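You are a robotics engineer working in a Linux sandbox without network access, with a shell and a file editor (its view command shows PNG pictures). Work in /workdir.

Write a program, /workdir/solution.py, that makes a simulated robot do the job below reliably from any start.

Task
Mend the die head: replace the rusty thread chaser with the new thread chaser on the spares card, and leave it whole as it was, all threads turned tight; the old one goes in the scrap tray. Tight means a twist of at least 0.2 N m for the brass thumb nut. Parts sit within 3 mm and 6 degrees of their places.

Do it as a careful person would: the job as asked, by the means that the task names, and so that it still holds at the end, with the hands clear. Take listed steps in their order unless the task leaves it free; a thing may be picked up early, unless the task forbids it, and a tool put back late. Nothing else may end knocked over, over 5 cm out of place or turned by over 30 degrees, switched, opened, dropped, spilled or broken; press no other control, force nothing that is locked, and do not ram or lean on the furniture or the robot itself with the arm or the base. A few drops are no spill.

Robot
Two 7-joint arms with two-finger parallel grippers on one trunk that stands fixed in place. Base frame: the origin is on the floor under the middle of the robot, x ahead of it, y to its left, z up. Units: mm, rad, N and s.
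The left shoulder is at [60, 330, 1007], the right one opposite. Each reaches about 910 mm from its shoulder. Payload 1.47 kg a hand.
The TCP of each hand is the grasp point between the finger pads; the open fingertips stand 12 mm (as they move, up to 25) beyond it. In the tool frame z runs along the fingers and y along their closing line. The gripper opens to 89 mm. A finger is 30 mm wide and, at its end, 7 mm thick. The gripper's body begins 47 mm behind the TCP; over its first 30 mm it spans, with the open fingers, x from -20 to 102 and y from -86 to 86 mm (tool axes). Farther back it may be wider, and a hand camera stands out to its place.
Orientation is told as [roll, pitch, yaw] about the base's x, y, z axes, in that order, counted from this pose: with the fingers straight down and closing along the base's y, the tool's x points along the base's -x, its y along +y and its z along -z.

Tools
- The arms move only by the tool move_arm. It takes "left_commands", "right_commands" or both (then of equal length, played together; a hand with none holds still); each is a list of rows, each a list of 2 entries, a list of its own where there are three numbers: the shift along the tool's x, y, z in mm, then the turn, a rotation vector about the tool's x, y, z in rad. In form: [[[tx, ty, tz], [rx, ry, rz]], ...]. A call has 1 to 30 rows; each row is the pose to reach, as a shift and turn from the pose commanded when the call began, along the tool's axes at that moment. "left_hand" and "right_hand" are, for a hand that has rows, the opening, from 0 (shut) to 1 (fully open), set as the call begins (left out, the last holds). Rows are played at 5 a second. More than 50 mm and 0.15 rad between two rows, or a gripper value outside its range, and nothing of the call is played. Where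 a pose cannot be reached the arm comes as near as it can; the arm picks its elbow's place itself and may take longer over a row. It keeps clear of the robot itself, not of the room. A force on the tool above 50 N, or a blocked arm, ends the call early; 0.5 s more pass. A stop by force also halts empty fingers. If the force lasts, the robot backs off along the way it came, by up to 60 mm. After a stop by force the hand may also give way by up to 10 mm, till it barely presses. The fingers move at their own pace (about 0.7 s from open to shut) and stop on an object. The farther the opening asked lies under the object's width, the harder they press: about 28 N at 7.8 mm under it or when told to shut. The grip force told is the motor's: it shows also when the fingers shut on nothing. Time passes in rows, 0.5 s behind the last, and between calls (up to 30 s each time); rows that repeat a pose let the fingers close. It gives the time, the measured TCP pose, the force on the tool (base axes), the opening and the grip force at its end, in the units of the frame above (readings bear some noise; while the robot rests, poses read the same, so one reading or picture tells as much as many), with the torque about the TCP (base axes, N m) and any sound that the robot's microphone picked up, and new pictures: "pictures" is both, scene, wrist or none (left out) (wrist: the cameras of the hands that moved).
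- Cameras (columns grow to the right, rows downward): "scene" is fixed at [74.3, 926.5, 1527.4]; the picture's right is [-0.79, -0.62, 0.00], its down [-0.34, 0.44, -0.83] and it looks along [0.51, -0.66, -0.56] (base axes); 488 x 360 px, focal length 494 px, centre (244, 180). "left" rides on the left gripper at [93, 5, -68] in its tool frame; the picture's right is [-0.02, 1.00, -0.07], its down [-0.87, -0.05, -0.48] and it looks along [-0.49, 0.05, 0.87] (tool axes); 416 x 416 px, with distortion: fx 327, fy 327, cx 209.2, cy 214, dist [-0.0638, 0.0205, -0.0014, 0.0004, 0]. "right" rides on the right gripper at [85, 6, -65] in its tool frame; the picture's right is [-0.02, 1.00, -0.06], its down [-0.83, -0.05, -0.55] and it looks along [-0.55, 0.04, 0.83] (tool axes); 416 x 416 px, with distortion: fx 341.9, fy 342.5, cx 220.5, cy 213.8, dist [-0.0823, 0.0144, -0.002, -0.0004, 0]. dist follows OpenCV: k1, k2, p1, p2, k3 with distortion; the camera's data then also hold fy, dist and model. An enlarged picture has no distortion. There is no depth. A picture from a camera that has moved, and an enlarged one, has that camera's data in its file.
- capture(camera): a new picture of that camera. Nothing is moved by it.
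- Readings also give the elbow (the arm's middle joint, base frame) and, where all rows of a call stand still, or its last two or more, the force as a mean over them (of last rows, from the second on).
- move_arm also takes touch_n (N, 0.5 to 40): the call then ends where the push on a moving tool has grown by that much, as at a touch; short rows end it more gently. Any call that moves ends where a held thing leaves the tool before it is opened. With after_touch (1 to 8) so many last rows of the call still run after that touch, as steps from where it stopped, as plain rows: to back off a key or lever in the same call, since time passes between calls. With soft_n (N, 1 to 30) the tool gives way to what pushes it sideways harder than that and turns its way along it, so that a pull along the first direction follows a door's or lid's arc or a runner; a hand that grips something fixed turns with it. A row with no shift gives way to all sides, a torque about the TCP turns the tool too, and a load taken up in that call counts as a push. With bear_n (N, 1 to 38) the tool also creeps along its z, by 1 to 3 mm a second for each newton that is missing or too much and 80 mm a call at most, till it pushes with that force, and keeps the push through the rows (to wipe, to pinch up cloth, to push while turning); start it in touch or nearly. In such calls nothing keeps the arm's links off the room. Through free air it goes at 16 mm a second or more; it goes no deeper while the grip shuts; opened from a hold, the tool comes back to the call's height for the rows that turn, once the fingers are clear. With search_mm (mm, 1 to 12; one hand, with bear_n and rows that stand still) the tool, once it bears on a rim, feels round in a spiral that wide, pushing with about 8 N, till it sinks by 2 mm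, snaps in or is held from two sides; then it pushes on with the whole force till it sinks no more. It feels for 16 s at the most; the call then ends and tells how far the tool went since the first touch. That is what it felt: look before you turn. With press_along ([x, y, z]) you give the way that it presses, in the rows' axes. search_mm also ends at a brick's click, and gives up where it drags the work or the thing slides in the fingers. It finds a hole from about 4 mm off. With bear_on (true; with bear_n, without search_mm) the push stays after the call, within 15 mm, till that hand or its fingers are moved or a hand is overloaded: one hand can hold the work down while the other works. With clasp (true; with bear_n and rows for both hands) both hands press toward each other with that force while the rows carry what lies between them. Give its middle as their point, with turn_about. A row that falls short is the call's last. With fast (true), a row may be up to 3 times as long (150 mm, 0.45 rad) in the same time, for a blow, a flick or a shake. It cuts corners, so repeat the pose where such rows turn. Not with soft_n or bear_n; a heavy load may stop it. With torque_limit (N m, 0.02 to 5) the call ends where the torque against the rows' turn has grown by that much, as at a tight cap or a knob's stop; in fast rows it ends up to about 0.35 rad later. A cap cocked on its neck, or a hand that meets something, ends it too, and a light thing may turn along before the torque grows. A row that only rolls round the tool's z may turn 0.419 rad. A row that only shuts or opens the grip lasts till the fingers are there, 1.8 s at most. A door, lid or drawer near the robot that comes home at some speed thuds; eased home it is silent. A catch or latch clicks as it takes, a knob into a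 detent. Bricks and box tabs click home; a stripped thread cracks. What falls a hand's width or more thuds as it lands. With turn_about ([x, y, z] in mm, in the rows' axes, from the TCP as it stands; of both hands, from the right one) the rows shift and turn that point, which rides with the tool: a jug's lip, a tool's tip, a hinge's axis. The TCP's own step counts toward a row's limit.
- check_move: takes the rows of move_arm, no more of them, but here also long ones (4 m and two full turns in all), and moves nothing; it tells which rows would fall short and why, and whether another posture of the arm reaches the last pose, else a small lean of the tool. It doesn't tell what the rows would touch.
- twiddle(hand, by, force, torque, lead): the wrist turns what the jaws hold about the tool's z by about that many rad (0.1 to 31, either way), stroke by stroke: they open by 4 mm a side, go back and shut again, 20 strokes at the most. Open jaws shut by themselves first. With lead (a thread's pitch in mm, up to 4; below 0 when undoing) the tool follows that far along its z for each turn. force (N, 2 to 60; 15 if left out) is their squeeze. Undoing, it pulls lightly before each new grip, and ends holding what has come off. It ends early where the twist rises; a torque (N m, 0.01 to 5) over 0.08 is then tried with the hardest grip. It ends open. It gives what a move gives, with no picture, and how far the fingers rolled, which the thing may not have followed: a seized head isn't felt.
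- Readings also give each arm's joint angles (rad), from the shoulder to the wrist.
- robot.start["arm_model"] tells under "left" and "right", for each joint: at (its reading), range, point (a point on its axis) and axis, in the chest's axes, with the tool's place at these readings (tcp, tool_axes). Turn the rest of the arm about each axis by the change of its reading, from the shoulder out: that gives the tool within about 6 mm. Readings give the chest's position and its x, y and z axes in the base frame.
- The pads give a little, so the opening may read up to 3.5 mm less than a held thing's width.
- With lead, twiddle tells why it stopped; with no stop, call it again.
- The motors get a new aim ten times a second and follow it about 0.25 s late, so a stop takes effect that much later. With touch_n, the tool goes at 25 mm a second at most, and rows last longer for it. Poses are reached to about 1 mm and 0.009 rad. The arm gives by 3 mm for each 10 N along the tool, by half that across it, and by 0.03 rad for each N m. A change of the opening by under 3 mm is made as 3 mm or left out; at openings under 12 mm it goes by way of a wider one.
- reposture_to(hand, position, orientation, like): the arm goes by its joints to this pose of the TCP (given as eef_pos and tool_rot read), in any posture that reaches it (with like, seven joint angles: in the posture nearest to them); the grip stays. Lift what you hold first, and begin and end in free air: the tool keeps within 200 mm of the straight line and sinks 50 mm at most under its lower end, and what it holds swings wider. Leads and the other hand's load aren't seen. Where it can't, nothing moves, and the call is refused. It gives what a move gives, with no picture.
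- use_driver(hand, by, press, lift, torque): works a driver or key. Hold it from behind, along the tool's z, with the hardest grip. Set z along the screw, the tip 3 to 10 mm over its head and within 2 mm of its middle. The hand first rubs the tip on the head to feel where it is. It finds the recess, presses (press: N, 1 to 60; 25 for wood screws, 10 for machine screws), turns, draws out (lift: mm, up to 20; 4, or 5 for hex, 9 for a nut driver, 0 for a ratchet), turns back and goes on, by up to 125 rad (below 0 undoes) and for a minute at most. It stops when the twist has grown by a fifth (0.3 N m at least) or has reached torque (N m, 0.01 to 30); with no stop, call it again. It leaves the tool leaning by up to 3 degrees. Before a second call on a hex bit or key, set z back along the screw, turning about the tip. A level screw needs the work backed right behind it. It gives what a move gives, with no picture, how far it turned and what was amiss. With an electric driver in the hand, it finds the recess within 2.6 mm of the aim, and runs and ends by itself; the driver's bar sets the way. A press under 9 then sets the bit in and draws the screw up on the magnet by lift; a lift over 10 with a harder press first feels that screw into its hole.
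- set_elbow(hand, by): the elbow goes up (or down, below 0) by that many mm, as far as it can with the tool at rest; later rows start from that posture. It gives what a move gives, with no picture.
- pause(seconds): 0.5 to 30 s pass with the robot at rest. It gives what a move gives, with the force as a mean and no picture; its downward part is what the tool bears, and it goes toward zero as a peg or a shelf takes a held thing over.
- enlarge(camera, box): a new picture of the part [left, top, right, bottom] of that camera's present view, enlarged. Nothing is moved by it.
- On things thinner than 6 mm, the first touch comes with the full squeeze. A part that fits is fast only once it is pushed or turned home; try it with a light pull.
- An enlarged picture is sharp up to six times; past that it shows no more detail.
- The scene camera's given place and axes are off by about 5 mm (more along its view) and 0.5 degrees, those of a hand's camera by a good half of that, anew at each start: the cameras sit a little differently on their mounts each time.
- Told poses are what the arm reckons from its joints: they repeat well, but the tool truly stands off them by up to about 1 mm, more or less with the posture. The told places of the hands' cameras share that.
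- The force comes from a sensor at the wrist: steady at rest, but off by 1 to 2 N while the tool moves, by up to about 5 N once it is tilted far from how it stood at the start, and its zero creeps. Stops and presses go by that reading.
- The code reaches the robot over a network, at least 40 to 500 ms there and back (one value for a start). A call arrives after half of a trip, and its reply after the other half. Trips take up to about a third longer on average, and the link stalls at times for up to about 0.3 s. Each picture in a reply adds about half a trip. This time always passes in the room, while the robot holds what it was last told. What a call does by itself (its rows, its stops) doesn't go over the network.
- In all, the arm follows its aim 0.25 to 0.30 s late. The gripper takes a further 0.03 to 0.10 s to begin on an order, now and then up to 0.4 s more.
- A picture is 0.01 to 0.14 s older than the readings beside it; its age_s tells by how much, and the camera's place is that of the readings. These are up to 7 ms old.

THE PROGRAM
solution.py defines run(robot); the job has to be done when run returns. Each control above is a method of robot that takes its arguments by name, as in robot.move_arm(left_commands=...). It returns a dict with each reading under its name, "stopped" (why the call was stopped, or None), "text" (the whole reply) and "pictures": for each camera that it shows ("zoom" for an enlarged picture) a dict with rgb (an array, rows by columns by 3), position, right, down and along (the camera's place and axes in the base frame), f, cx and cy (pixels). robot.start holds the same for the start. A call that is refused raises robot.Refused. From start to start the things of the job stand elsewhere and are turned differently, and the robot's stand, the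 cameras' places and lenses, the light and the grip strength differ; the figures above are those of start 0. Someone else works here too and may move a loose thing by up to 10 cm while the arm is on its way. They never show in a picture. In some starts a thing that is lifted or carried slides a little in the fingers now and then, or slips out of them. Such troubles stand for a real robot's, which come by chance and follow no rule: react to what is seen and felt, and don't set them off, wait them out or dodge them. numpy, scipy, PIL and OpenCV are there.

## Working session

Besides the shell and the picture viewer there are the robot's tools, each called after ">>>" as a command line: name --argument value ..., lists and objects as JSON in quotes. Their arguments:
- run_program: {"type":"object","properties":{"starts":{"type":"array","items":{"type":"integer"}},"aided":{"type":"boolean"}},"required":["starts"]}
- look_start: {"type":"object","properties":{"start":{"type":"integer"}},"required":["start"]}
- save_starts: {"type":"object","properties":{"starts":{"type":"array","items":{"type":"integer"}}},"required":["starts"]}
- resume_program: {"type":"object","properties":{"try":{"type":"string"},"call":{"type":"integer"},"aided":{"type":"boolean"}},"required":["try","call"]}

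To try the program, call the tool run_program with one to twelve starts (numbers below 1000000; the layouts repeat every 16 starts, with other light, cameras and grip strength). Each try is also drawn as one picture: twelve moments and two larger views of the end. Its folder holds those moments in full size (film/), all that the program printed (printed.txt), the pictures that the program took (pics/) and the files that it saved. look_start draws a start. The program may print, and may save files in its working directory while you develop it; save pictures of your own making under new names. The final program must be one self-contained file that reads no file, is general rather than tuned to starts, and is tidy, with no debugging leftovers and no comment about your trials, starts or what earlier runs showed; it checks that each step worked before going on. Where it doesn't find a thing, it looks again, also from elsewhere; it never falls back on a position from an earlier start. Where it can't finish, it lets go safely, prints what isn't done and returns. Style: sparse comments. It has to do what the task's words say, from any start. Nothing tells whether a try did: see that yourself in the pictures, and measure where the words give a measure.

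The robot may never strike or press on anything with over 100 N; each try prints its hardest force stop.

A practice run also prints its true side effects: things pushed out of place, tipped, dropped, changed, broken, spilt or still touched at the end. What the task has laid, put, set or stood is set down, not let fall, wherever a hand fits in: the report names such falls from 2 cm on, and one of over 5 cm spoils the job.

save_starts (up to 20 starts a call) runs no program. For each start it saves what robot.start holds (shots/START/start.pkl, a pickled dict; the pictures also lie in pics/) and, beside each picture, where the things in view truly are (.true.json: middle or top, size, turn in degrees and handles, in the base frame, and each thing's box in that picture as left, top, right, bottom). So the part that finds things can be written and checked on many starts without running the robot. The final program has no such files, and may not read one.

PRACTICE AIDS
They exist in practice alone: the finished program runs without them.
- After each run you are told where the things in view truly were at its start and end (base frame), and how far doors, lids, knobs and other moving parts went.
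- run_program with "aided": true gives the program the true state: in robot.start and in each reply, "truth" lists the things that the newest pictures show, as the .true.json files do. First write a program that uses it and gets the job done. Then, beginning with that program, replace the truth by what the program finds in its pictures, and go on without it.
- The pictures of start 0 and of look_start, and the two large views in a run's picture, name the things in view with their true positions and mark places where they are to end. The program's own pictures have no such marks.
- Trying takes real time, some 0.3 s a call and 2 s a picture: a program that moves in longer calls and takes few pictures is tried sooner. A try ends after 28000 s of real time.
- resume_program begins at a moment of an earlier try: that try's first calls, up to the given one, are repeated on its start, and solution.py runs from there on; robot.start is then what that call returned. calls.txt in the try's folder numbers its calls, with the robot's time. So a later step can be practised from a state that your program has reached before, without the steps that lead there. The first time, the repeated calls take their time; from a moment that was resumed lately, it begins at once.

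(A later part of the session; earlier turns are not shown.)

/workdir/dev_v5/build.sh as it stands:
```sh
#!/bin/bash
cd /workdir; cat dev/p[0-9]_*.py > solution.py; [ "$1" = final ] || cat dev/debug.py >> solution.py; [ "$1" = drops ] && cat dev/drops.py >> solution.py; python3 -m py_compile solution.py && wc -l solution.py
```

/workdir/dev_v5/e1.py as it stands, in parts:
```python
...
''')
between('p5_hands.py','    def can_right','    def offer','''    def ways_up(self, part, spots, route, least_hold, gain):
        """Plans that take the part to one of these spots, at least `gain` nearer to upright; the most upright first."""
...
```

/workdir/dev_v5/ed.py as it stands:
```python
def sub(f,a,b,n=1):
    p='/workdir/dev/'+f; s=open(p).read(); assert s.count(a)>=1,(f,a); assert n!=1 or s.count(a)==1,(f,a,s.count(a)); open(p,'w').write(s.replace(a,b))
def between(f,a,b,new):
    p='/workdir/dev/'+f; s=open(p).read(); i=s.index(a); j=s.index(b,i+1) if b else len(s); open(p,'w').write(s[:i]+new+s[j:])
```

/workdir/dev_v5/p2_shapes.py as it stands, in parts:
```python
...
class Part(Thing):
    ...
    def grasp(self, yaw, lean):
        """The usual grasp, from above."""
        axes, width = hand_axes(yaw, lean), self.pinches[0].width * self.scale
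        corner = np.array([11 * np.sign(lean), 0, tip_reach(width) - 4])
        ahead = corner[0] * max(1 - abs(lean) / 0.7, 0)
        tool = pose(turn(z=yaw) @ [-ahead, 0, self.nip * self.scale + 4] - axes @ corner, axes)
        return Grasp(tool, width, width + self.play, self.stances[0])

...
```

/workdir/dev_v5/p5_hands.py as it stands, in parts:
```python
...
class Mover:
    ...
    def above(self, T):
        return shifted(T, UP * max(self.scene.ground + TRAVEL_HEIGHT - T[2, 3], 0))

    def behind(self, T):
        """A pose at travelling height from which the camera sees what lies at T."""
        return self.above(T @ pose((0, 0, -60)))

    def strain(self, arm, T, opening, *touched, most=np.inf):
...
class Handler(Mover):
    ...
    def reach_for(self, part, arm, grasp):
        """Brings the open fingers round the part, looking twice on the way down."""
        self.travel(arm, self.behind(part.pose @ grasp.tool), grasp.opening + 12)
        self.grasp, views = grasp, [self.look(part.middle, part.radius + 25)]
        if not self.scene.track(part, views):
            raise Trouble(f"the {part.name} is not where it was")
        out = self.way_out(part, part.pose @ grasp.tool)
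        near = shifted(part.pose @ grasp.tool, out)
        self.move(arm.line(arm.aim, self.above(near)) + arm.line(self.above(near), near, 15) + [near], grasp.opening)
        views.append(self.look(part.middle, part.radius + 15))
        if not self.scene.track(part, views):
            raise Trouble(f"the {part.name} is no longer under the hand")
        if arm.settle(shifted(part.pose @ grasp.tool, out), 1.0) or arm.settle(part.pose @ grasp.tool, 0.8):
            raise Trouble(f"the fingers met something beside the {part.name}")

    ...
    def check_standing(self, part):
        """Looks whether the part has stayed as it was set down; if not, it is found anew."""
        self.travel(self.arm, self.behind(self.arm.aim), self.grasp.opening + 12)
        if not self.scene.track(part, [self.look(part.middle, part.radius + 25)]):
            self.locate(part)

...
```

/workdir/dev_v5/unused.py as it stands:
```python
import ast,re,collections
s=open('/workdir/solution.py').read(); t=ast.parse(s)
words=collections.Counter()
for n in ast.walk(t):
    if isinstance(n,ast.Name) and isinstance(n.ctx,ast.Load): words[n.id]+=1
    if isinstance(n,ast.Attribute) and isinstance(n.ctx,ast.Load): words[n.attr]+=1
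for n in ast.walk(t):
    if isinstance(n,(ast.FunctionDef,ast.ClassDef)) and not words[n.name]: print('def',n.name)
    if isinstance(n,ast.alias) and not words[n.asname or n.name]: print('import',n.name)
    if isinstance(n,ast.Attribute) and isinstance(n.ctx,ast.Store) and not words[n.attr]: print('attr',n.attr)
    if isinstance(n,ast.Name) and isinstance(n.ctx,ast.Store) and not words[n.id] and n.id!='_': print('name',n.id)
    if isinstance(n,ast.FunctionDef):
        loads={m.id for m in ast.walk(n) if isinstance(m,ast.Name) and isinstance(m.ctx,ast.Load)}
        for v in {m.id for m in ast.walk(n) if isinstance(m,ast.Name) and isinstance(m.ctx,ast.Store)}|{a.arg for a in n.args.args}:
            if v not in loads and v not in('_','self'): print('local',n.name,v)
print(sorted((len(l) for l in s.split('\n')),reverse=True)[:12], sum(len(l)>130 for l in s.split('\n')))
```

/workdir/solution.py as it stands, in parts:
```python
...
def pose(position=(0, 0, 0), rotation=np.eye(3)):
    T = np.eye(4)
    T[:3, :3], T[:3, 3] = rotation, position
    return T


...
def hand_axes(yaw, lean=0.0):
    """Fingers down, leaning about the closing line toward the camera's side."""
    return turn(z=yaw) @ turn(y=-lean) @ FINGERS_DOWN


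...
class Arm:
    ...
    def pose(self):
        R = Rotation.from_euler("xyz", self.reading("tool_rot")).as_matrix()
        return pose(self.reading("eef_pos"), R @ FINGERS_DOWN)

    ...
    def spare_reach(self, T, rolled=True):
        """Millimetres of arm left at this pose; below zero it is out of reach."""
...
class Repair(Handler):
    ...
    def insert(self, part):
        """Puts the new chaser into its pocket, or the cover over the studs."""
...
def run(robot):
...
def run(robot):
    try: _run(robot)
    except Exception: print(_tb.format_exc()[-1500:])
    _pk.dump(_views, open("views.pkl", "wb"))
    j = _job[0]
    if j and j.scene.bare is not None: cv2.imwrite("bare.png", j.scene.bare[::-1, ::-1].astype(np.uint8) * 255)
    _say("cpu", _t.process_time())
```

View /workdir/pics/m.png

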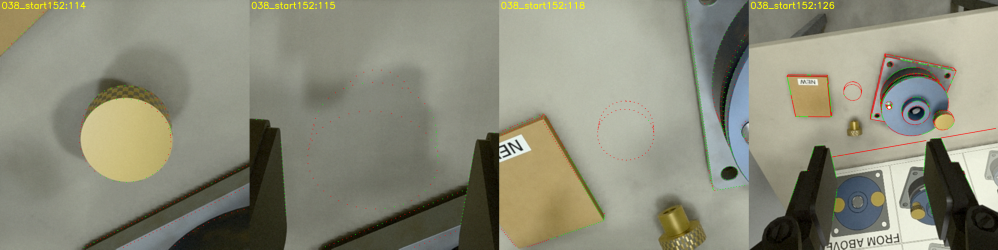

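```bash
cd /workdir/dev && python3 - <<'E'
from ed import *
sub('p5_hands.py','''    def behind(self, T):
        """A pose at travelling height from which the camera sees what lies at T."""
        return self.above(T @ pose((0, 0, -60)))
''','''    def behind(self, arm, T):
        """A pose at travelling height, within the arm's reach, from which the camera sees what lies at T."""
        poses = [self.above(T @ pose((0, 0, -back))) for back in (60, 40, 20, 0)]
        return max(poses, key=lambda P: min(arm.spare_reach(P), 0))
''')
sub('p5_hands.py','self.behind(part.pose @ grasp.tool)','self.behind(arm, part.pose @ grasp.tool)')
sub('p5_hands.py','self.behind(self.arm.aim)','self.behind(self.arm, self.arm.aim)')
E
cat > t_b.py <<'E'
import sys; sys.path.insert(0,'..')
import subprocess; subprocess.run(['./build.sh','final'])
from solution import *
a=Arm.__new__(Arm); a.sign=1; a.shoulder=np.array([60.,330,1007])
for yaw in (0.07,):
  for lean in (-0.47,0.47):
    T=pose((625,183,765),hand_axes(yaw,lean))
    for b in (60,40,20,0):
        P=T@pose((0,0,-b)); P[2,3]=863; print(lean,b,P[:3,3].round(),a.spare_reach(P).round(1))
E
python3 t_b.py; python3 unused.py; awk 'length>120{print FILENAME": "FNR}' ../solution.py; cat p2_shapes.py
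```

```text
1929 solution.py
-0.47 60 [652. 185. 863.] -16.7
-0.47 40 [643. 184. 863.] -8.1
-0.47 20 [634. 184. 863.] 0.5
-0.47 0 [625. 183. 863.] 9.1
0.47 60 [598. 181. 863.] 253.3
0.47 40 [607. 182. 863.] 245.1
0.47 20 [616. 182. 863.] 236.8
0.47 0 [625. 183. 863.] 228.5
local edges eye
[120, 120, 120, 120, 120, 119, 119, 119, 119, 119, 119, 118] 0


# ---------------------------------------------------------------- shapes

def circle(radius, x=0.0, y=0.0):
    angles = np.linspace(0, 2 * np.pi, int(np.clip(3 * radius, 16, 72)), endpoint=False)
    return np.c_[x + radius * np.cos(angles), y + radius * np.sin(angles)]


def rectangle(x0, x1, y0, y1):
    return np.array([[x0, y0], [x1, y0], [x1, y1], [x0, y1]], float)


def level(outline, z):
    return np.c_[outline, np.full(len(outline), float(z))]


def pieces(lines, step=1.5):
    """Cuts straight lines into short pieces, as an array of their two ends."""
    cut = [np.zeros((0, 2, 3))]
    for a, b in lines:
        points = np.linspace(a, b, max(int(length(np.subtract(b, a)) / step), 1) + 1)
        cut.append(np.stack([points[:-1], points[1:]], 1))
    return np.concatenate(cut)


def loop(outline, z):
    corners = level(outline, z)
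    return pieces(zip(corners, np.roll(corners, -1, 0)))


class Prism:
    """A convex solid: a counter-clockwise outline between two heights."""

    def __init__(self, outline, low, high):
        self.outline, self.low, self.high = outline, low, high
        sides = np.roll(outline, -1, 0) - outline
        normals = level(sides[:, ::-1] * [1, -1] / length(sides)[:, None], 0)
        self.normals = np.r_[normals, [UP, -UP]]
        self.offsets = np.r_[(normals[:, :2] * outline).sum(1), high, -low]
        self.corners = np.r_[level(outline, low), level(outline, high)]

    def moved(self, T):
        return Prism(apply(T, level(self.outline, 0))[:, :2], self.low + T[2, 3], self.high + T[2, 3])

    def beyond(self, points):
        return points @ self.normals.T - self.offsets

    def gap(self, points):
        return self.beyond(points).max(-1)

    def hides(self, points, eye, slack=-0.15):
        start, end = self.beyond(points) - slack, self.beyond(eye) - slack
        crossing = start / np.where(start == end, 1e-9, start - end)
        enter = np.where(start >= end, crossing, 0).max(-1)
        leave = np.where(start < end, crossing, 1).min(-1)
        return enter < leave

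    @cached_property
    def rims(self):
        return np.r_[loop(self.outline, self.low), loop(self.outline, self.high)]

    def edges(self, eye):
        facing = self.beyond(eye)[:-2] > 0
        sharp = (facing != np.roll(facing, 1)) | (len(self.outline) == 4)
        return np.r_[self.rims, pieces(([*p, self.low], [*p, self.high]) for p in self.outline[sharp])]


class Thing:
    """Solids and further edges at a pose; sizes are nominal and multiplied by scale."""

    def __init__(self, name, solids, marks=(), place=None):
        self.name, self.solids, self.marks, self.pose, self.scale = name, solids, list(marks), place, 1.0
        self.corners = np.concatenate([solid.corners for solid in solids])
        self.rims = np.concatenate([solid.rims[::6, 0] for solid in solids])
        self.centre, self.size = (self.corners.min(0) + self.corners.max(0)) / 2, np.ptp(self.corners, axis=0)

    def at(self, place):
        twin = copy(self)
        twin.pose = place
        return twin

    def around(self, middle, rotation):
        return self.at(pose(middle - rotation @ self.centre * self.scale, rotation))

    @property
    def position(self):
        return self.pose[:3, 3]

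    @property
    def axes(self):
        return self.pose[:3, :3]

    @property
    def middle(self):
        return self.world(self.centre)

    @property
    def heights(self):
        return self.world(self.corners)[:, 2]

    def world(self, points):
        return apply(self.pose, np.asarray(points, float) * self.scale)

    def local(self, points):
        return apply(inverse(self.pose), points) / self.scale

    def gap(self, points):
        points = self.local(points)
        return np.min([solid.gap(points) for solid in self.solids], 0) * self.scale

    def hides(self, points, eye, slack=-0.15):
        points, eye = self.local(points), self.local(eye)
        return np.any([solid.hides(points, eye, slack) for solid in self.solids], 0)

    def edges(self, eye):
        eye = self.local(eye)
        return self.world(np.concatenate([solid.edges(eye) for solid in self.solids] + self.marks))


class Fingers(Thing):
    # Outline of one finger as its camera sees it; y counts from the pad, z from the tip.
    OUTLINE = np.array([[[15.65, 6.93, -4], [15.65, 6.93, -12]], [[15.1, 2.5, -1.97], [15.1, 6.5, -1.97]],
                        [[6.15, 10, -10.1], [6.15, 13, -10.1]], [[7.6, 13.92, -16], [7.6, 13.92, -30]],
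                        [[-10, 0.1, -1.3], [10, 0.1, -1.3]], [[-14.95, 0.1, -5], [-14.95, 0.1, -25]]])

    def __init__(self, tool, opening):
        pad, tip = opening / 2, tip_reach(opening)
        blocks = [(15, 0, 7, tip - 43, tip), (8, 7, 13.5, tip - 50, tip - 9), (11, 2, 22, tip - 60, tip - 38),
                  (11, 10, 60 - pad / 2, tip - 80, tip - 48)]
        solids = [Prism(rectangle(-x, x, *sorted([side * (pad + y0), side * (pad + y1)])), z0, z1)
                  for x, y0, y1, z0, z1 in blocks for side in (-1, 1)]
        outline = pieces(self.OUTLINE + [0, pad, tip], 1.0)
        super().__init__("fingers", solids, [outline, outline * [1, -1, 1]], tool)

    def edges(self, eye):
        return self.world(np.concatenate(self.marks))


def frame_points(boxes, step):
    """Points along the edges of boxes, each given by two opposite corners."""
    lines = []
    for low, high in boxes:
        corners = np.array(list(product(*zip(low, high))), float)
        lines += [(a, b) for a, b in product(corners, corners) if np.sum(a != b) == 1 and np.sum(b - a) > 0]
    return np.unique(pieces(lines, step).reshape(-1, 3), axis=0)


FINGER_BOXES = np.array([[(-14, 0, -40), (14, 7, -1)], [(-7, 7, -45), (7, 14, -10)], [(-11, 14, -65), (11, 23, -39)]])
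PALM_BOXES = np.array([[(-12, -84, -80), (12, 84, -45)],  # the fingers' links
                       [(-26, -52, -70), (26, 52, -45)], [(-33, -52, -105), (33, 52, -70)],  # the housing
                       [(-58, -18, -115), (-30, 18, -72)],  # the block on its back
                       [(30, -35, -77), (103, 35, -47)], [(30, -35, -105), (118, 35, -77)],  # the camera
                       [(-45, -55, -250), (50, 55, -105)]])  # the wrist
FINGER_POINTS = frame_points(FINGER_BOXES, 4)
PALM_POINTS = np.r_[frame_points(PALM_BOXES, 30), level(circle(110), -220)[::3]]


def finger_points(opening):
    finger = FINGER_POINTS + [0, opening / 2, tip_reach(opening)]
    return np.r_[finger, finger * [1, -1, 1]]


def hand_points(opening):
    return np.r_[finger_points(opening), PALM_POINTS]


# Nominal sizes of the die head's parts in mm; their common scale is measured.
STUD_OFFSET, STUD_TOP, BODY_TOP, BODY_RADIUS = 39.1, 61.1, 37.75, 48.8
POCKET_OFFSET, POCKET_FLOOR, BORE_RADIUS = 28.4, 25.7, 10.65
POCKET = rectangle(-15.05, 15.05, -6.2, 6.2)
CHASER_WIDTH, CHASER_HEIGHT = 11.6, 21.5
COVER_RADIUS, COVER_THICKNESS, BOSS_RADIUS, BOSS_TOP = 48.8, 5.8, 19.55, 17.7
NUT_RADIUS, NUT_HEIGHT, PITCH = 13.5, 23.6, 1.25
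TRAY_FLOOR, TRAY_HEIGHT, CARD_THICKNESS = 4.0, 24.5, 6.0
COVER_SEAT = POCKET_FLOOR + CHASER_HEIGHT
NUT_SEAT = COVER_SEAT + COVER_THICKNESS


def make_body():
    solids = [Prism(rectangle(-54.8, 54.8, -54.8, 54.8), 0, 12.9), Prism(circle(BODY_RADIUS), 12.9, 37)]
    marks = [loop(circle(4.5, x, y), 12.9) for x in (-45.1, 45.1) for y in (-45.1, 45.1)]
    marks += [loop(circle(48), BODY_TOP), loop(circle(BORE_RADIUS), BODY_TOP)]
    for x in (-STUD_OFFSET, STUD_OFFSET):
        solids.append(Prism(circle(3.8, x), BODY_TOP, STUD_TOP - 1))
        marks.append(loop(circle(3, x), STUD_TOP))
    return Thing("die head", solids, marks)


def make_tray(x, y, place):
    walls = rectangle(x - 4, x, 7 - y, y - 7), rectangle(7 - x, x - 7, y - 4, y)
    walls = [side * wall for wall in walls for side in (-1, 1)]
    floor = Prism(rectangle(3 - x, x - 3, 3 - y, y - 3), 0, TRAY_FLOOR)
    return Thing("scrap tray", [floor] + [Prism(wall, 0, TRAY_HEIGHT) for wall in walls], place=place)


def make_card(x, y, place):
    return Thing("spares card", [Prism(rectangle(-x, x, -y, y), 0, CARD_THICKNESS)], place=place)


class Grasp(NamedTuple):
    tool: np.ndarray  # in the part's frame
    width: float
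    opening: float
    stance: np.ndarray  # in which the part can be set down from it
    hold: float = 6.0  # how far the pads reach over what they pinch


class Pinch:
    """Two faces to grip: the point between them, axes with y as the closing line, their distance and half size."""

    def __init__(self, point, axes, width, half):
        self.point, self.axes, self.width = np.array(point, float), axes, width
        self.face = np.array(list(product(*(np.linspace(-h, h, int(0.8 * h) + 1) for h in half)))) @ axes[:, ::2].T


class Part(Thing):
    """A thing to be handled.

    pinches: where it can be gripped; the first is the usual one.
    nip, play: how far above its foot the fingertips stay then, and how much wider than the part they open.
    stances: the rotations in which it can rest, from upright to upside down.
    likenesses: the turns after which it looks much the same."""

    def __init__(self, name, colour, solids, marks=(), *, pinches, nip, play, stances, likenesses):
        super().__init__(name, solids, marks)
        self.colour, self.pinches, self.nip, self.play = colour, pinches, nip, play
        self.stances, self.likenesses = stances, likenesses
        self.radius = length(self.corners[:, :2]).max()
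        self.is_round = len(solids[0].outline) > 4

    @property
    def stance(self):
        """The stance nearest to the present pose."""
        if self.is_round:
            return min(self.stances, key=lambda stance: abs(tilt_of(stance) - tilt_of(self.pose)))
        return max(self.stances, key=lambda stance: stance[2] @ self.axes[2])

    @property
    def askew(self):
        """The turn that would bring the part to rest in that stance."""
        if self.is_round:
            swing = swing_between(UP, self.axes[:, 2])
            return swing * (tilt_of(self.stance) / max(length(swing), 1e-9) - 1)
        return swing_between(self.axes @ self.stance[2], UP)

    def resting(self, spot, rotation):
        twin = self.around(spot, rotation)
        return shifted(twin.pose, UP * (spot[2] - twin.heights.min()))

    def placements(self, spot, stance):
        return [self.resting(spot, turn(z=heading(self.pose) + yaw) @ stance) for yaw in YAWS]

    def grasp(self, yaw, lean):
        """The usual grasp, from above."""
        axes, width = hand_axes(yaw, lean), self.pinches[0].width * self.scale
        corner = np.array([11 * np.sign(lean), 0, tip_reach(width) - 4])
        ahead = corner[0] * max(1 - abs(lean) / 0.7, 0)
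        tool = pose(turn(z=yaw) @ [-ahead, 0, self.nip * self.scale + 4] - axes @ corner, axes)
        return Grasp(tool, width, width + self.play, self.stances[0])

    def usual_grasps(self, leans=LEANS):
        yaws = YAWS if self.is_round else YAWS[::6]
        return [self.grasp(yaw, lean) for yaw in yaws for lean in leans] if tilt_of(self.pose) < 0.6 else []

    def grasps(self, stance):
        """The grasps that lift the part as it lies and can set it down in this stance."""
        yield from self.usual_grasps() if stance is self.stances[0] else []
        x, y, z = -self.axes[2]
        spins = [0] if not self.is_round else YAWS if abs(z) > 0.9 else [np.arctan2(y, x)]
        for pinch, spin, angle, flip in product(self.pinches, spins, np.arange(0, 6.28, np.pi / 20), (0, np.pi)):
            axes = turn(z=spin) @ pinch.axes @ turn(y=angle) @ turn(z=flip)
            yield from self.grasps_along(pinch, axes, stance @ turn(z=-spin))

    def grasps_along(self, pinch, axes, stance):
        """With these tool axes: the grasp that holds best, and those that take least room on one side or another."""
        ups = np.array([self.axes[2], stance[2]])
        rise, width, point = (ups @ axes).T, pinch.width * self.scale, pinch.point * self.scale
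        if rise[2].max() > -0.35 or abs(rise[1]).max() > 0.6:
            return
        across, deep = np.mgrid[-24:25:1.5, -8:11].reshape(2, -1)
        on_pad, face = np.c_[across, 0 * deep, tip_reach(width) - deep], pinch.face @ axes
        covered = np.minimum(deep[:, None] - face[:, 2], 15 - abs(across[:, None] + face[:, 0])) - 1
        holds = np.sort(np.clip(covered, 0, 6))[:, -4:].mean(1)
        lowest = np.minimum((finger_points(width) @ rise).min(0) - 2, (PALM_POINTS @ rise).min(0) - 7)
        holds *= np.all(ups @ point - on_pad @ rise + lowest > self.scale * (self.corners @ ups.T).min(0), 1)
        merit = np.where(holds > np.clip(0.8 * holds.max(), 0.8, 2.2), holds - 0.03 * (abs(across) + deep), -np.inf)
        for best in {np.argmax(merit + side * across - lift * deep) for side in (0, -2, 2) for lift in (0, 2)}:
            tool = pose(point - axes @ on_pad[best], axes)
            if np.isfinite(merit[best]) and self.gap(apply(self.pose @ tool, finger_points(width + 2))).min() > 0.5:
                yield Grasp(tool, width, width + 8, stance, holds[best])


def make_cover():
    solids = [Prism(circle(COVER_RADIUS), 0, COVER_THICKNESS), Prism(circle(BOSS_RADIUS), COVER_THICKNESS, BOSS_TOP)]
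    holes = [loop(circle(4.8, x), COVER_THICKNESS) for x in (-STUD_OFFSET, STUD_OFFSET)]
    return Part("cover", "blue", solids, [loop(circle(12.1), BOSS_TOP), *holes],
                pinches=[Pinch((0, 0, 12), turn(), 2 * BOSS_RADIUS, (0, 5))], nip=7.8, play=11,
                stances=[turn()], likenesses=[upright(0, 0, 0, yaw) for yaw in np.arange(1, 18) * np.pi / 18])


def make_nut():
    solids = [Prism(circle(7.8), 0, 13.7), Prism(circle(NUT_RADIUS), 13.7, NUT_HEIGHT)]
    pinches = [Pinch((0, 0, 18.6), turn(), 2 * NUT_RADIUS, (0, 4)), Pinch((0, 0, 6), turn(), 15.6, (0, 5)),
               Pinch((0, 0, NUT_HEIGHT / 2), turn(x=np.pi / 2), NUT_HEIGHT, (2.5, 2.5))]
    return Part("thumb nut", "brass", solids, pinches=pinches, nip=14.8, play=9,
                stances=[turn(y=tilt) for tilt in (0, 1.18, np.pi / 2, np.pi)],
                likenesses=[pivot((0, 0, z), turn(y=np.pi)) for z in (NUT_HEIGHT / 2, 18.6)])


def make_chaser(name):
    """The toothed nose points along -x."""
    solids = [Prism(rectangle(-14.4, 14.4, -5.52, 5.52), 0, 21.4),
              Prism(rectangle(-19.35, -14.1, -5.35, 5.35), 12.7, 21.2)]
    pinches = [Pinch((0, 0, 12), turn(), CHASER_WIDTH, (12, 7.5)),
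               Pinch((-2.5, 0, 16.5), turn(z=np.pi / 2), 34.2, (4, 3)),
               Pinch((0, 0, CHASER_HEIGHT / 2), turn(x=np.pi / 2), CHASER_HEIGHT, (12, 4))]
    return Part(name, "steel", solids, pinches=pinches, nip=13.3, play=3.8,
                stances=[turn(), turn(y=np.pi / 2), turn(x=np.pi / 2), turn(x=-np.pi / 2), turn(x=np.pi)],
                likenesses=[pivot((x, 0, 10.7), turn(*np.pi * axis)) for x in (0, -2.5) for axis in np.eye(3)])
```

```bash
cd /workdir/dev && sed -n '1,120p;200,280p' p3_vision.py
```

```text
# ---------------------------------------------------------------- vision

def sample(image, pixels, outside=None):
    """The image's values at these pixel positions."""
    flat = pixels.reshape(len(pixels), -1, 2).astype(np.float32)
    border = cv2.BORDER_REPLICATE if outside is None else cv2.BORDER_CONSTANT
    values = cv2.remap(image, flat, None, cv2.INTER_LINEAR, borderMode=border, borderValue=outside or 0)
    return values.reshape(pixels.shape[:-1] + image.shape[2:])


class View:
    """An undistorted picture from a hand's camera."""

    def __init__(self, picture, arm, bench, load=None):
        self.arm, self.bench, self.load, self.told = arm, bench, load, camera_pose(picture)
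        self.tool = self.told @ inverse(arm.bracket)
        self.fingers = Fingers(self.tool, arm.opening)
        self.f, self.centre = picture["f"], np.array([picture["cx"], picture["cy"]]) - 0.5
        self.rgb = np.asarray(picture["rgb"], np.float32)
        self.size = np.array(self.rgb.shape[1::-1])

    @property
    def camera(self):
        axes, (shift, swing) = self.tool[:3, :3], self.arm.mount.reshape(2, 3)
        return pose(self.told[:3, 3] + axes @ shift, turn(*axes @ swing) @ self.told[:3, :3])

    @property
    def eye(self):
        return self.camera[:3, 3]

    def project(self, points):
        p = apply(inverse(self.camera), points)
        return self.f * p[..., :2] / np.maximum(p[..., 2:], 1.0) + self.centre

    def shows(self, pixels, margin=3):
        return np.all((pixels > margin) & (pixels < self.size - 1 - margin), -1)

    def beside(self, things):
        """One where the picture shows none of these things."""
        mask = np.ones(self.rgb.shape[:2], np.float32)
        for thing in things:
            for solid in thing.solids:
                corners = self.project(thing.world(solid.corners))
                cv2.fillConvexPoly(mask, cv2.convexHull(np.rint(corners).astype(np.int32)), 0)
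        return cv2.erode(mask, np.ones((7, 7)))

    @cached_property
    def clear(self):
        return self.beside(filter(None, (self.fingers, self.load)))

    @cached_property
    def tint(self):
        """Per pixel: redness, blueness and brightness as logarithms relative to the bench, and the latter's slope."""
        red, green, blue = np.moveaxis(np.log(cv2.GaussianBlur(self.rgb, (0, 0), 1.2) + 8), -1, 0)
        tint = np.dstack([red - green, blue - green, green, np.hypot(*np.gradient(green))])
        values, seen = self.read(tint, self.bench)
        values = values[seen & (values[..., 3] < 0.02)]
        if len(values) < 30:
            values = tint[::16, ::16].reshape(-1, 4)
        alike = length(values[:, None, :2] - values[::5, :2]) < 0.04
        tint[..., :3] -= np.median(values[alike[:, alike.sum(0).argmax()], :3], 0)
        return tint

    @cached_property
    def bare(self):
        """Where the picture looks like bare bench top."""
        return (length(self.tint[..., :2]) < 0.1) & (self.tint[..., 2] > -0.9) & (self.tint[..., 3] < 0.025)

    def looks(self, colour):
        red, blue = self.tint[..., 0], self.tint[..., 1]
        return {"blue": blue - red > 0.26,
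                "brass": (blue < -0.14) & (red < 0.27),
                "red": red > 0.45,
                "rust": (red > 0.27) & (blue < -0.45),
                "steel": (abs(red + 0.07) < 0.15) & (abs(blue - 0.1) < 0.17),
                "tan": (abs(red - 0.24) < 0.15) & (blue < -0.03)}[colour]

    def read(self, image, points):
        """The image's values at these points of the room, and which of them are in view."""
        pixels = self.project(points)
        return sample(image, pixels), sample(self.clear, pixels, outside=0) > 0.5

    def edge_field(self, lattice, known):
        """Doubled angle and clarity of the picture's edges on a grid of pixels; those of known things count less."""
        image = sample(cv2.GaussianBlur(self.rgb, (0, 0), max(0.6 * lattice.cell, 0.5)), lattice.points)
        gx, gy = np.gradient(image, axis=(0, 1))
        doubled, explained = ((gx + 1j * gy) ** 2).sum(-1), np.zeros(image.shape[:2], np.float32)
        for thing in known:
            explained[lattice.index(self.project(self.visible_edges(thing, known).mean(1)))] = 0.7
        weight = sample(self.clear, lattice.points, outside=0) * (1 - cv2.dilate(explained, np.ones((3, 3))))
        return weight * doubled / (abs(doubled) + (0.05 * (image.mean(-1) + 30)) ** 2)

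    def visible_edges(self, thing, screens):
        eye = self.eye
        ends = thing.edges(eye)
        ends = ends[self.shows(self.project(ends.mean(1)))]
        for screen in screens:
            ends = ends[~screen.hides(ends.mean(1), eye)]
        return ends

    def match(self, thing, field, cell):
        """How well the thing's edges agree with an edge field, with its middle at each of the field's cells."""
        eye = self.eye
        ends = thing.edges(eye)
        ends = self.project(ends[~thing.hides(ends.mean(1), eye)]) - self.project(thing.middle)
        along = (ends[:, 1] - ends[:, 0]) @ [1, 1j] + 1e-9
        patch = Grid((0, 0), abs(ends).max((0, 1)), cell)
        kernel = np.zeros(patch.points.shape[:2], complex)
        np.add.at(kernel, patch.index(ends.mean(1)), -along ** 2 / abs(along) / abs(along).sum())
        return sum(cv2.filter2D(np.float32(part(field)), -1, np.float32(part(kernel))) for part in (np.real, np.imag))

    def measure(self, thing, screens, reach):
        """Per visible piece of the thing's edges: place, normal, way in mm to the edge seen, that edge's strength."""
        eye, ends = self.eye, self.visible_edges(thing, screens)
        middle = ends.mean(1)
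        if not len(ends):
            return middle, middle, np.zeros(0), np.zeros(0)
        normal = np.cross(middle - eye, ends[:, 1] - ends[:, 0])
        outline = cv2.convexHull(np.ascontiguousarray(cells))
        return cv2.fillConvexPoly(np.zeros(self.points.shape[:2], np.uint8), outline, 1) > 0

    def depth(self, region):
        """For each cell, how far it lies inside the region."""
        return ndimage.distance_transform_edt(np.pad(region, 1))[1:-1, 1:-1] * self.cell

    def index(self, points):
        cells = np.rint((np.asarray(points)[..., :2] - self.origin) / self.cell).astype(int)
        return tuple(np.moveaxis(np.clip(cells, 0, np.array(self.points.shape[:2]) - 1), -1, 0))


def sightings(thing, views, rotations, places, screens=(), colour=None, floor=0.0, cell=1.4):
    """For each rotation the thing at the best of these places for its middle, as (score, thing), the best first."""
    centre, sources, base = places.mean(0), [], 0.0
    screens = [screen for screen in screens if screen.gap(places[::97]).min() < 50]
    for view in views:
        pixels, step = view.project(places), cell * view.f / length(centre - view.eye)
        seen = view.shows(pixels)
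        seen[seen] = view.clear[tuple(pixels[seen, ::-1].astype(int).T)] > 0.5
        for screen in screens:
            seen[seen] = ~screen.hides(places[seen], view.eye, -2)
        if seen.any():
            low, high = pixels[seen].min(0), pixels[seen].max(0)
            lattice = Grid((low + high) / 2, (high - low + length(thing.size) * step / cell) / 2, step)
            cells = np.ravel_multi_index(lattice.index(pixels), lattice.points.shape[:2])
            sources.append((view, view.edge_field(lattice, screens), step, cells, np.float32(seen)))
            if colour:
                share = sample(np.float32(view.looks(colour)), lattice.points)
                share = cv2.GaussianBlur(share, (0, 0), 0.15 * thing.size.max() / cell)
                base = base + 0.3 * seen * share.take(cells)
    count, found = np.maximum(sum(source[-1] for source in sources), 1.7), []
    for rotation in rotations if sources else ():
        twin = thing.around(centre, rotation)
        agreement = sum(seen * view.match(twin, field, step).take(cells) for view, field, step, cells, seen in sources)
        score = (base + agreement) / count
        score[places[:, 2] < floor + twin.middle[2] - twin.heights.min() - 2] = -1
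        found.append((score.max(), thing.around(places[score.argmax()], rotation)))
    return sorted(found, key=lambda item: -item[0])


def distinct(parts, distance, angle=np.pi):
    """Leaves out parts that, but for their likenesses, lie as an earlier one does."""
    kept = []
    for part in parts:
        near = [np.diag(part.axes.T @ other.axes) for other in kept if length(part.middle - other.middle) < distance]
        if not any((agree[2] if part.is_round else abs(agree).min()) >= np.cos(angle) - 1e-9 for agree in near):
            kept.append(part)
            yield part


def tumbled(part):
    """Rotations that cover, but for its likenesses, all ways in which the part may have fallen."""
    steepest = 0.8 if len(part.stances) == 1 else np.pi if part.is_round else np.pi / 2
    for tilt in np.arange(0, steepest + 0.01, np.pi / 12):
        for bearing in np.linspace(0, 2 * np.pi, max(int(24 * np.sin(tilt)), 1), endpoint=False):
            for spin in [0] if part.is_round else YAWS / 2:
                yield turn(z=bearing) @ turn(y=tilt) @ turn(z=spin)


def blend(views, images, points):
    """The mean of the views' images at these points; zero where none shows them."""
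    values, seen = zip(*[view.read(np.float32(image), points) for view, image in zip(views, images)])
    return np.sum(np.multiply(values, seen), 0) / np.maximum(np.sum(seen, 0), 1)


def disc_mean(values, grid, radius, hole=0.0):
    distance = length(Grid((0, 0), radius, grid.cell).points)
    kernel = np.float32((distance <= radius) & (distance >= hole))
    return cv2.filter2D(np.float32(values), -1, kernel / kernel.sum())


def colour_map(views, colour, grid, z):
    return blend(views, [view.looks(colour) for view in views], grid.at(z))
```

>>> run_program --starts '[156,157,158,159,160,161,162,163,164,165,166,167]'

```text
start 156: the program ran to its end; ended at 1210 s after 603 calls; force stops 0; side effects: none; picture: runs/039_start156/film.png
truly, at the start (base frame, mm): die head body middle [660.0, 27.0, 759.0], turned -124.0 degrees; thread chaser middle [636.0, 22.0, 765.0], turned -169.0 degrees; thread chaser middle [631.0, -85.0, 741.0], turned -54.0 degrees; die head cover middle [660.0, 27.0, 783.0], turned -124.0 degrees; brass thumb nut middle [681.0, 58.0, 793.0], turned -177.0 degrees; brass thumb nut middle [640.0, -4.0, 794.0], turned 165.0 degrees; scrap tray top [607.0, 179.0, 734.0], turned -59.0 degrees; spares card middle [619.0, -159.0, 733.0], turned -95.0 degrees; scrap tray middle [607.0, 179.0, 742.0], turned -59.0 degrees
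truly, at the end (base frame, mm): die head body middle [660.0, 27.0, 759.0], turned -124.0 degrees; thread chaser middle [656.0, 51.0, 765.0], turned 101.0 degrees; die head cover middle [660.0, 27.0, 783.0], turned -124.0 degrees; brass thumb nut middle [681.0, 57.0, 792.0], turned -36.0 degrees; brass thumb nut middle [640.0, -4.0, 792.0], turned 1.0 degrees; rusty thread chaser middle [606.0, 179.0, 745.0], turned 12.0 degrees; scrap tray top [607.0, 179.0, 734.0], turned -59.0 degrees; scrap tray middle [607.0, 179.0, 742.0], turned -59.0 degrees; spares card middle [619.0, -159.0, 733.0], turned -95.0 degrees
mishap: the thumb nut is no longer under the hand
done: the die head is mended

start 157: the program ran to its end; ended at 1014 s after 558 calls; force stops 0; side effects: none; picture: runs/039_start157/film.png
truly, at the start (base frame, mm): die head body middle [713.0, -99.0, 770.0], turned -80.0 degrees; thread chaser middle [599.0, -160.0, 751.0], turned 148.0 degrees; die head cover middle [714.0, -99.0, 794.0], turned -80.0 degrees; brass thumb nut middle [707.0, -62.0, 802.0], turned -80.0 degrees; brass thumb nut middle [720.0, -135.0, 803.0], turned 118.0 degrees; scrap tray top [687.0, 163.0, 745.0], turned -96.0 degrees; scrap tray middle [687.0, 163.0, 753.0], turned -96.0 degrees; spares card middle [710.0, -263.0, 744.0], turned -106.0 degrees
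truly, at the end (base frame, mm): die head body middle [713.0, -98.0, 770.0], turned -80.0 degrees; thread chaser middle [728.0, -78.0, 775.0], turned 55.0 degrees; die head cover middle [713.0, -99.0, 794.0], turned -81.0 degrees; brass thumb nut middle [707.0, -62.0, 802.0], turned 6.0 degrees; brass thumb nut middle [720.0, -135.0, 803.0], turned -37.0 degrees; rusty thread chaser middle [687.0, 163.0, 755.0], turned 55.0 degrees; scrap tray top [687.0, 163.0, 745.0], turned -96.0 degrees; spares card middle [710.0, -263.0, 744.0], turned -106.0 degrees; scrap tray middle [687.0, 163.0, 753.0], turned -96.0 degrees
done: the die head is mended

start 158: the program ran to its end; ended at 1072 s after 527 calls; force stops 0; side effects: none; picture: runs/039_start158/film.png
truly, at the start (base frame, mm): die head body middle [660.0, -109.0, 766.0], turned -64.0 degrees; thread chaser middle [591.0, 9.0, 747.0], turned -125.0 degrees; thread chaser middle [637.0, -102.0, 771.0], turned 161.0 degrees; die head cover middle [660.0, -109.0, 790.0], turned -64.0 degrees; brass thumb nut middle [644.0, -76.0, 798.0], turned -64.0 degrees; brass thumb nut middle [677.0, -142.0, 800.0], turned 55.0 degrees; scrap tray top [684.0, 61.0, 741.0], turned -92.0 degrees; scrap tray middle [684.0, 61.0, 749.0], turned -92.0 degrees; spares card middle [635.0, -341.0, 740.0], turned -42.0 degrees
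truly, at the end (base frame, mm): die head body middle [660.0, -109.0, 766.0], turned -64.0 degrees; thread chaser middle [652.0, -132.0, 771.0], turned -109.0 degrees; thread chaser middle [637.0, -102.0, 771.0], turned 161.0 degrees; die head cover middle [660.0, -109.0, 790.0], turned -64.0 degrees; brass thumb nut middle [644.0, -76.0, 798.0], turned 25.0 degrees; brass thumb nut middle [677.0, -143.0, 798.0], turned 38.0 degrees; rusty thread chaser middle [687.0, 63.0, 751.0], turned -138.0 degrees; scrap tray top [684.0, 61.0, 741.0], turned -92.0 degrees; spares card middle [635.0, -341.0, 740.0], turned -42.0 degrees
done: the die head is mended

start 159: the program ran to its end; ended at 910 s after 550 calls; force stops 0; side effects: none; picture: runs/039_start159/film.png
truly, at the start (base frame, mm): die head body middle [626.0, 136.0, 760.0], turned -118.0 degrees; thread chaser middle [812.0, -104.0, 741.0], turned -145.0 degrees; die head cover middle [626.0, 136.0, 784.0], turned -118.0 degrees; brass thumb nut middle [643.0, 168.0, 793.0], turned 19.0 degrees; brass thumb nut middle [609.0, 103.0, 792.0], turned -118.0 degrees; scrap tray top [618.0, 353.0, 735.0], turned -95.0 degrees; scrap tray middle [618.0, 353.0, 743.0], turned -95.0 degrees; spares card middle [665.0, -92.0, 734.0], turned -44.0 degrees; leaflet middle [844.0, 157.0, 863.0], turned -97.0 degrees
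truly, at the end (base frame, mm): die head body middle [626.0, 136.0, 760.0], turned -118.0 degrees; die head cover middle [625.0, 136.0, 784.0], turned -118.0 degrees; brass thumb nut middle [643.0, 169.0, 792.0], turned -47.0 degrees; brass thumb nut middle [609.0, 103.0, 792.0], turned 18.0 degrees; rusty thread chaser middle [617.0, 354.0, 745.0], turned 17.0 degrees; scrap tray top [618.0, 353.0, 735.0], turned -95.0 degrees; scrap tray middle [618.0, 353.0, 743.0], turned -95.0 degrees; spares card middle [665.0, -92.0, 734.0], turned -44.0 degrees
done: the die head is mended

start 160: the program ran to its end; ended at 1017 s after 552 calls; force stops 0; side effects: none; picture: runs/039_start160/film.png
truly, at the start (base frame, mm): die head body middle [675.0, 87.0, 768.0], turned -113.0 degrees; thread chaser middle [651.0, 77.0, 774.0], turned -158.0 degrees; thread chaser middle [719.0, -46.0, 749.0], turned -174.0 degrees; die head cover middle [676.0, 87.0, 794.0], turned -112.0 degrees; brass thumb nut middle [691.0, 123.0, 805.0], turned 144.0 degrees; brass thumb nut middle [660.0, 51.0, 802.0], turned -113.0 degrees; scrap tray top [601.0, 297.0, 742.0], turned 119.0 degrees; scrap tray middle [601.0, 297.0, 750.0], turned 119.0 degrees; spares card middle [578.0, -103.0, 741.0], turned -126.0 degrees
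truly, at the end (base frame, mm): die head body middle [676.0, 87.0, 768.0], turned -113.0 degrees; thread chaser middle [700.0, 97.0, 774.0], turned 22.0 degrees; die head cover middle [676.0, 87.0, 794.0], turned -113.0 degrees; brass thumb nut middle [691.0, 123.0, 802.0], turned -17.0 degrees; brass thumb nut middle [660.0, 51.0, 803.0], turned 108.0 degrees; rusty thread chaser middle [602.0, 296.0, 753.0], turned 22.0 degrees; scrap tray top [601.0, 297.0, 742.0], turned 119.0 degrees; scrap tray middle [601.0, 297.0, 750.0], turned 119.0 degrees; spares card middle [578.0, -103.0, 741.0], turned -126.0 degrees
done: the die head is mended

start 161: the program ran to its end; ended at 956 s after 562 calls; force stops 0; side effects: none; picture: runs/039_start161/film.png
truly, at the start (base frame, mm): die head body middle [671.0, 36.0, 774.0], turned -124.0 degrees; thread chaser middle [646.0, 31.0, 780.0], turned -169.0 degrees; thread chaser middle [654.0, -231.0, 754.0], turned 71.0 degrees; die head cover middle [671.0, 36.0, 799.0], turned -124.0 degrees; brass thumb nut middle [693.0, 68.0, 808.0], turned -17.0 degrees; brass thumb nut middle [649.0, 4.0, 808.0], turned -33.0 degrees; scrap tray top [663.0, 190.0, 748.0], turned -106.0 degrees; scrap tray middle [663.0, 190.0, 756.0], turned -106.0 degrees; spares card middle [609.0, -146.0, 747.0], turned -99.0 degrees
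truly, at the end (base frame, mm): die head body middle [671.0, 36.0, 774.0], turned -125.0 degrees; thread chaser middle [646.0, 31.0, 779.0], turned -170.0 degrees; die head cover middle [671.0, 37.0, 799.0], turned -125.0 degrees; brass thumb nut middle [693.0, 68.0, 807.0], turned -3.0 degrees; brass thumb nut middle [649.0, 4.0, 808.0], turned -1.0 degrees; rusty thread chaser middle [662.0, 191.0, 758.0], turned -169.0 degrees; scrap tray top [663.0, 190.0, 748.0], turned -106.0 degrees; spares card middle [609.0, -146.0, 747.0], turned -99.0 degrees; scrap tray middle [663.0, 190.0, 756.0], turned -106.0 degrees
mishap: the new thread chaser does not sit right
done: the die head is mended

start 162: the program ran to its end; ended at 1060 s after 571 calls; force stops 0; side effects: none; picture: runs/039_start162/film.png
truly, at the start (base frame, mm): die head body middle [632.0, 95.0, 774.0], turned -80.0 degrees; thread chaser middle [616.0, 73.0, 780.0], turned -125.0 degrees; thread chaser middle [678.0, -128.0, 754.0], turned 64.0 degrees; thread chaser middle [610.0, 110.0, 780.0], turned 145.0 degrees; die head cover middle [632.0, 95.0, 800.0], turned -80.0 degrees; brass thumb nut middle [625.0, 134.0, 810.0], turned -101.0 degrees; brass thumb nut middle [639.0, 55.0, 812.0], turned -37.0 degrees; scrap tray top [603.0, 246.0, 747.0], turned -165.0 degrees; scrap tray middle [603.0, 246.0, 755.0], turned -165.0 degrees; spares card middle [646.0, -57.0, 746.0], turned -86.0 degrees
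truly, at the end (base frame, mm): die head body middle [632.0, 95.0, 774.0], turned -80.0 degrees; thread chaser middle [610.0, 110.0, 780.0], turned 145.0 degrees; die head cover middle [631.0, 95.0, 800.0], turned -81.0 degrees; brass thumb nut middle [625.0, 134.0, 809.0], turned -36.0 degrees; brass thumb nut middle [639.0, 55.0, 809.0], turned 26.0 degrees; rusty thread chaser middle [603.0, 247.0, 758.0], turned -155.0 degrees; scrap tray top [603.0, 246.0, 747.0], turned -165.0 degrees; scrap tray middle [603.0, 246.0, 755.0], turned -165.0 degrees; spares card middle [646.0, -57.0, 746.0], turned -86.0 degrees
done: the die head is mended

start 163: the program ran to its end; ended at 995 s after 496 calls; force stops 0; side effects: none; picture: runs/039_start163/film.png
truly, at the start (base frame, mm): die head body middle [666.0, 125.0, 778.0], turned -9.0 degrees; thread chaser middle [652.0, 145.0, 783.0], turned 126.0 degrees; thread chaser middle [588.0, -48.0, 759.0], turned 99.0 degrees; die head cover middle [666.0, 125.0, 802.0], turned -9.0 degrees; brass thumb nut middle [629.0, 131.0, 811.0], turned -49.0 degrees; brass thumb nut middle [703.0, 119.0, 810.0], turned 73.0 degrees; rusty thread chaser middle [646.0, 111.0, 783.0], turned -144.0 degrees; scrap tray top [625.0, 357.0, 753.0], turned -76.0 degrees; scrap tray middle [625.0, 357.0, 761.0], turned -76.0 degrees; spares card middle [696.0, -75.0, 752.0], turned -49.0 degrees
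truly, at the end (base frame, mm): die head body middle [666.0, 125.0, 778.0], turned -9.0 degrees; thread chaser middle [651.0, 145.0, 783.0], turned 125.0 degrees; die head cover middle [666.0, 125.0, 802.0], turned -10.0 degrees; brass thumb nut middle [629.0, 131.0, 810.0], turned 54.0 degrees; brass thumb nut middle [703.0, 119.0, 810.0], turned -140.0 degrees; rusty thread chaser middle [626.0, 358.0, 763.0], turned -144.0 degrees; scrap tray top [625.0, 357.0, 753.0], turned -76.0 degrees; scrap tray middle [625.0, 357.0, 761.0], turned -76.0 degrees
done: the die head is mended

start 164: the program ran to its end; ended at 868 s after 525 calls; force stops 0; side effects: none; picture: runs/039_start164/film.png
truly, at the start (base frame, mm): die head body middle [624.0, -6.0, 773.0], turned -85.0 degrees; thread chaser middle [700.0, -160.0, 753.0], turned -109.0 degrees; die head cover middle [624.0, -6.0, 798.0], turned -85.0 degrees; brass thumb nut middle [620.0, 33.0, 807.0], turned -85.0 degrees; brass thumb nut middle [627.0, -45.0, 807.0], turned -85.0 degrees; scrap tray top [677.0, 210.0, 747.0], turned 136.0 degrees; spares card middle [624.0, -126.0, 746.0], turned -101.0 degrees; scrap tray middle [677.0, 210.0, 755.0], turned 136.0 degrees
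truly, at the end (base frame, mm): die head body middle [623.0, -6.0, 773.0], turned -85.0 degrees; thread chaser middle [607.0, -26.0, 779.0], turned -130.0 degrees; die head cover middle [623.0, -6.0, 798.0], turned -85.0 degrees; brass thumb nut middle [620.0, 33.0, 807.0], turned -32.0 degrees; brass thumb nut middle [627.0, -45.0, 807.0], turned -66.0 degrees; rusty thread chaser middle [680.0, 210.0, 757.0], turned -160.0 degrees; scrap tray top [677.0, 210.0, 747.0], turned 136.0 degrees; scrap tray middle [677.0, 210.0, 755.0], turned 136.0 degrees; spares card middle [624.0, -126.0, 746.0], turned -101.0 degrees
mishap: the cover is no longer under the hand
done: the die head is mended

start 165: the program ran to its end; ended at 1500 s after 821 calls; force stops 0; side effects: none; picture: runs/039_start165/film.png
truly, at the start (base frame, mm): die head body middle [686.0, -42.0, 774.0], turned -96.0 degrees; thread chaser middle [667.0, -58.0, 780.0], turned -141.0 degrees; thread chaser middle [574.0, -56.0, 756.0], turned 53.0 degrees; thread chaser middle [671.0, -23.0, 780.0], turned 129.0 degrees; die head cover middle [686.0, -42.0, 798.0], turned -96.0 degrees; brass thumb nut middle [690.0, -5.0, 809.0], turned 108.0 degrees; brass thumb nut middle [682.0, -79.0, 808.0], turned -114.0 degrees; scrap tray top [629.0, 161.0, 750.0], turned -124.0 degrees; spares card middle [627.0, -214.0, 749.0], turned -98.0 degrees; scrap tray middle [629.0, 161.0, 758.0], turned -124.0 degrees
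truly, at the end (base frame, mm): die head body middle [686.0, -42.0, 774.0], turned -96.0 degrees; thread chaser middle [706.0, -27.0, 780.0], turned 38.0 degrees; thread chaser middle [671.0, -23.0, 780.0], turned 129.0 degrees; die head cover middle [686.0, -42.0, 798.0], turned -96.0 degrees; brass thumb nut middle [690.0, -5.0, 807.0], turned -173.0 degrees; brass thumb nut middle [682.0, -79.0, 807.0], turned 37.0 degrees; rusty thread chaser middle [630.0, 162.0, 760.0], turned 39.0 degrees; scrap tray top [629.0, 161.0, 750.0], turned -124.0 degrees; spares card middle [627.0, -214.0, 749.0], turned -98.0 degrees; scrap tray middle [629.0, 161.0, 758.0], turned -124.0 degrees
mishap: the die head does not look as expected
mishap: the die head does not look as expected
mishap: the thumb nut slipped out of the fingers
done: the die head is mended

start 166: the program ran to its end; ended at 994 s after 518 calls; force stops 0; side effects: none; picture: runs/039_start166/film.png
truly, at the start (base frame, mm): die head body middle [646.0, -127.0, 769.0], turned -68.0 degrees; thread chaser middle [562.0, -1.0, 749.0], turned -99.0 degrees; thread chaser middle [622.0, -117.0, 775.0], turned 157.0 degrees; die head cover middle [645.0, -127.0, 794.0], turned -69.0 degrees; brass thumb nut middle [631.0, -91.0, 804.0], turned -83.0 degrees; brass thumb nut middle [660.0, -164.0, 804.0], turned -127.0 degrees; scrap tray top [686.0, 94.0, 742.0], turned -117.0 degrees; spares card middle [661.0, -309.0, 742.0], turned -53.0 degrees; scrap tray middle [686.0, 94.0, 750.0], turned -117.0 degrees
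truly, at the end (base frame, mm): die head body middle [646.0, -127.0, 769.0], turned -68.0 degrees; thread chaser middle [635.0, -151.0, 775.0], turned -113.0 degrees; thread chaser middle [657.0, -103.0, 775.0], turned 67.0 degrees; thread chaser middle [622.0, -117.0, 775.0], turned 157.0 degrees; die head cover middle [645.0, -127.0, 794.0], turned -68.0 degrees; brass thumb nut middle [631.0, -91.0, 803.0], turned 83.0 degrees; brass thumb nut middle [660.0, -164.0, 803.0], turned 94.0 degrees; rusty thread chaser middle [689.0, 96.0, 753.0], turned 37.0 degrees; scrap tray top [686.0, 94.0, 742.0], turned -117.0 degrees; spares card middle [661.0, -309.0, 742.0], turned -53.0 degrees
done: the die head is mended

start 167: the program ran to its end; ended at 1084 s after 596 calls; force stops 0; side effects: none; picture: runs/039_start167/film.png
truly, at the start (base frame, mm): die head body middle [651.0, -39.0, 767.0], turned -78.0 degrees; thread chaser middle [693.0, -236.0, 748.0], turned -124.0 degrees; thread chaser middle [629.0, -25.0, 773.0], turned 147.0 degrees; die head cover middle [651.0, -39.0, 793.0], turned -78.0 degrees; brass thumb nut middle [643.0, -1.0, 804.0], turned 178.0 degrees; brass thumb nut middle [660.0, -77.0, 802.0], turned 35.0 degrees; scrap tray top [613.0, 252.0, 741.0], turned -109.0 degrees; spares card middle [673.0, -163.0, 740.0], turned -75.0 degrees; scrap tray middle [613.0, 252.0, 749.0], turned -109.0 degrees
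truly, at the end (base frame, mm): die head body middle [651.0, -39.0, 767.0], turned -78.0 degrees; thread chaser middle [629.0, -25.0, 773.0], turned 147.0 degrees; die head cover middle [651.0, -39.0, 793.0], turned -78.0 degrees; brass thumb nut middle [643.0, -1.0, 801.0], turned -63.0 degrees; brass thumb nut middle [659.0, -77.0, 802.0], turned 76.0 degrees; rusty thread chaser middle [614.0, 252.0, 752.0], turned 27.0 degrees; scrap tray top [613.0, 252.0, 741.0], turned -109.0 degrees; scrap tray middle [613.0, 252.0, 749.0], turned -109.0 degrees; spares card middle [673.0, -163.0, 740.0], turned -75.0 degrees
done: the die head is mended
```

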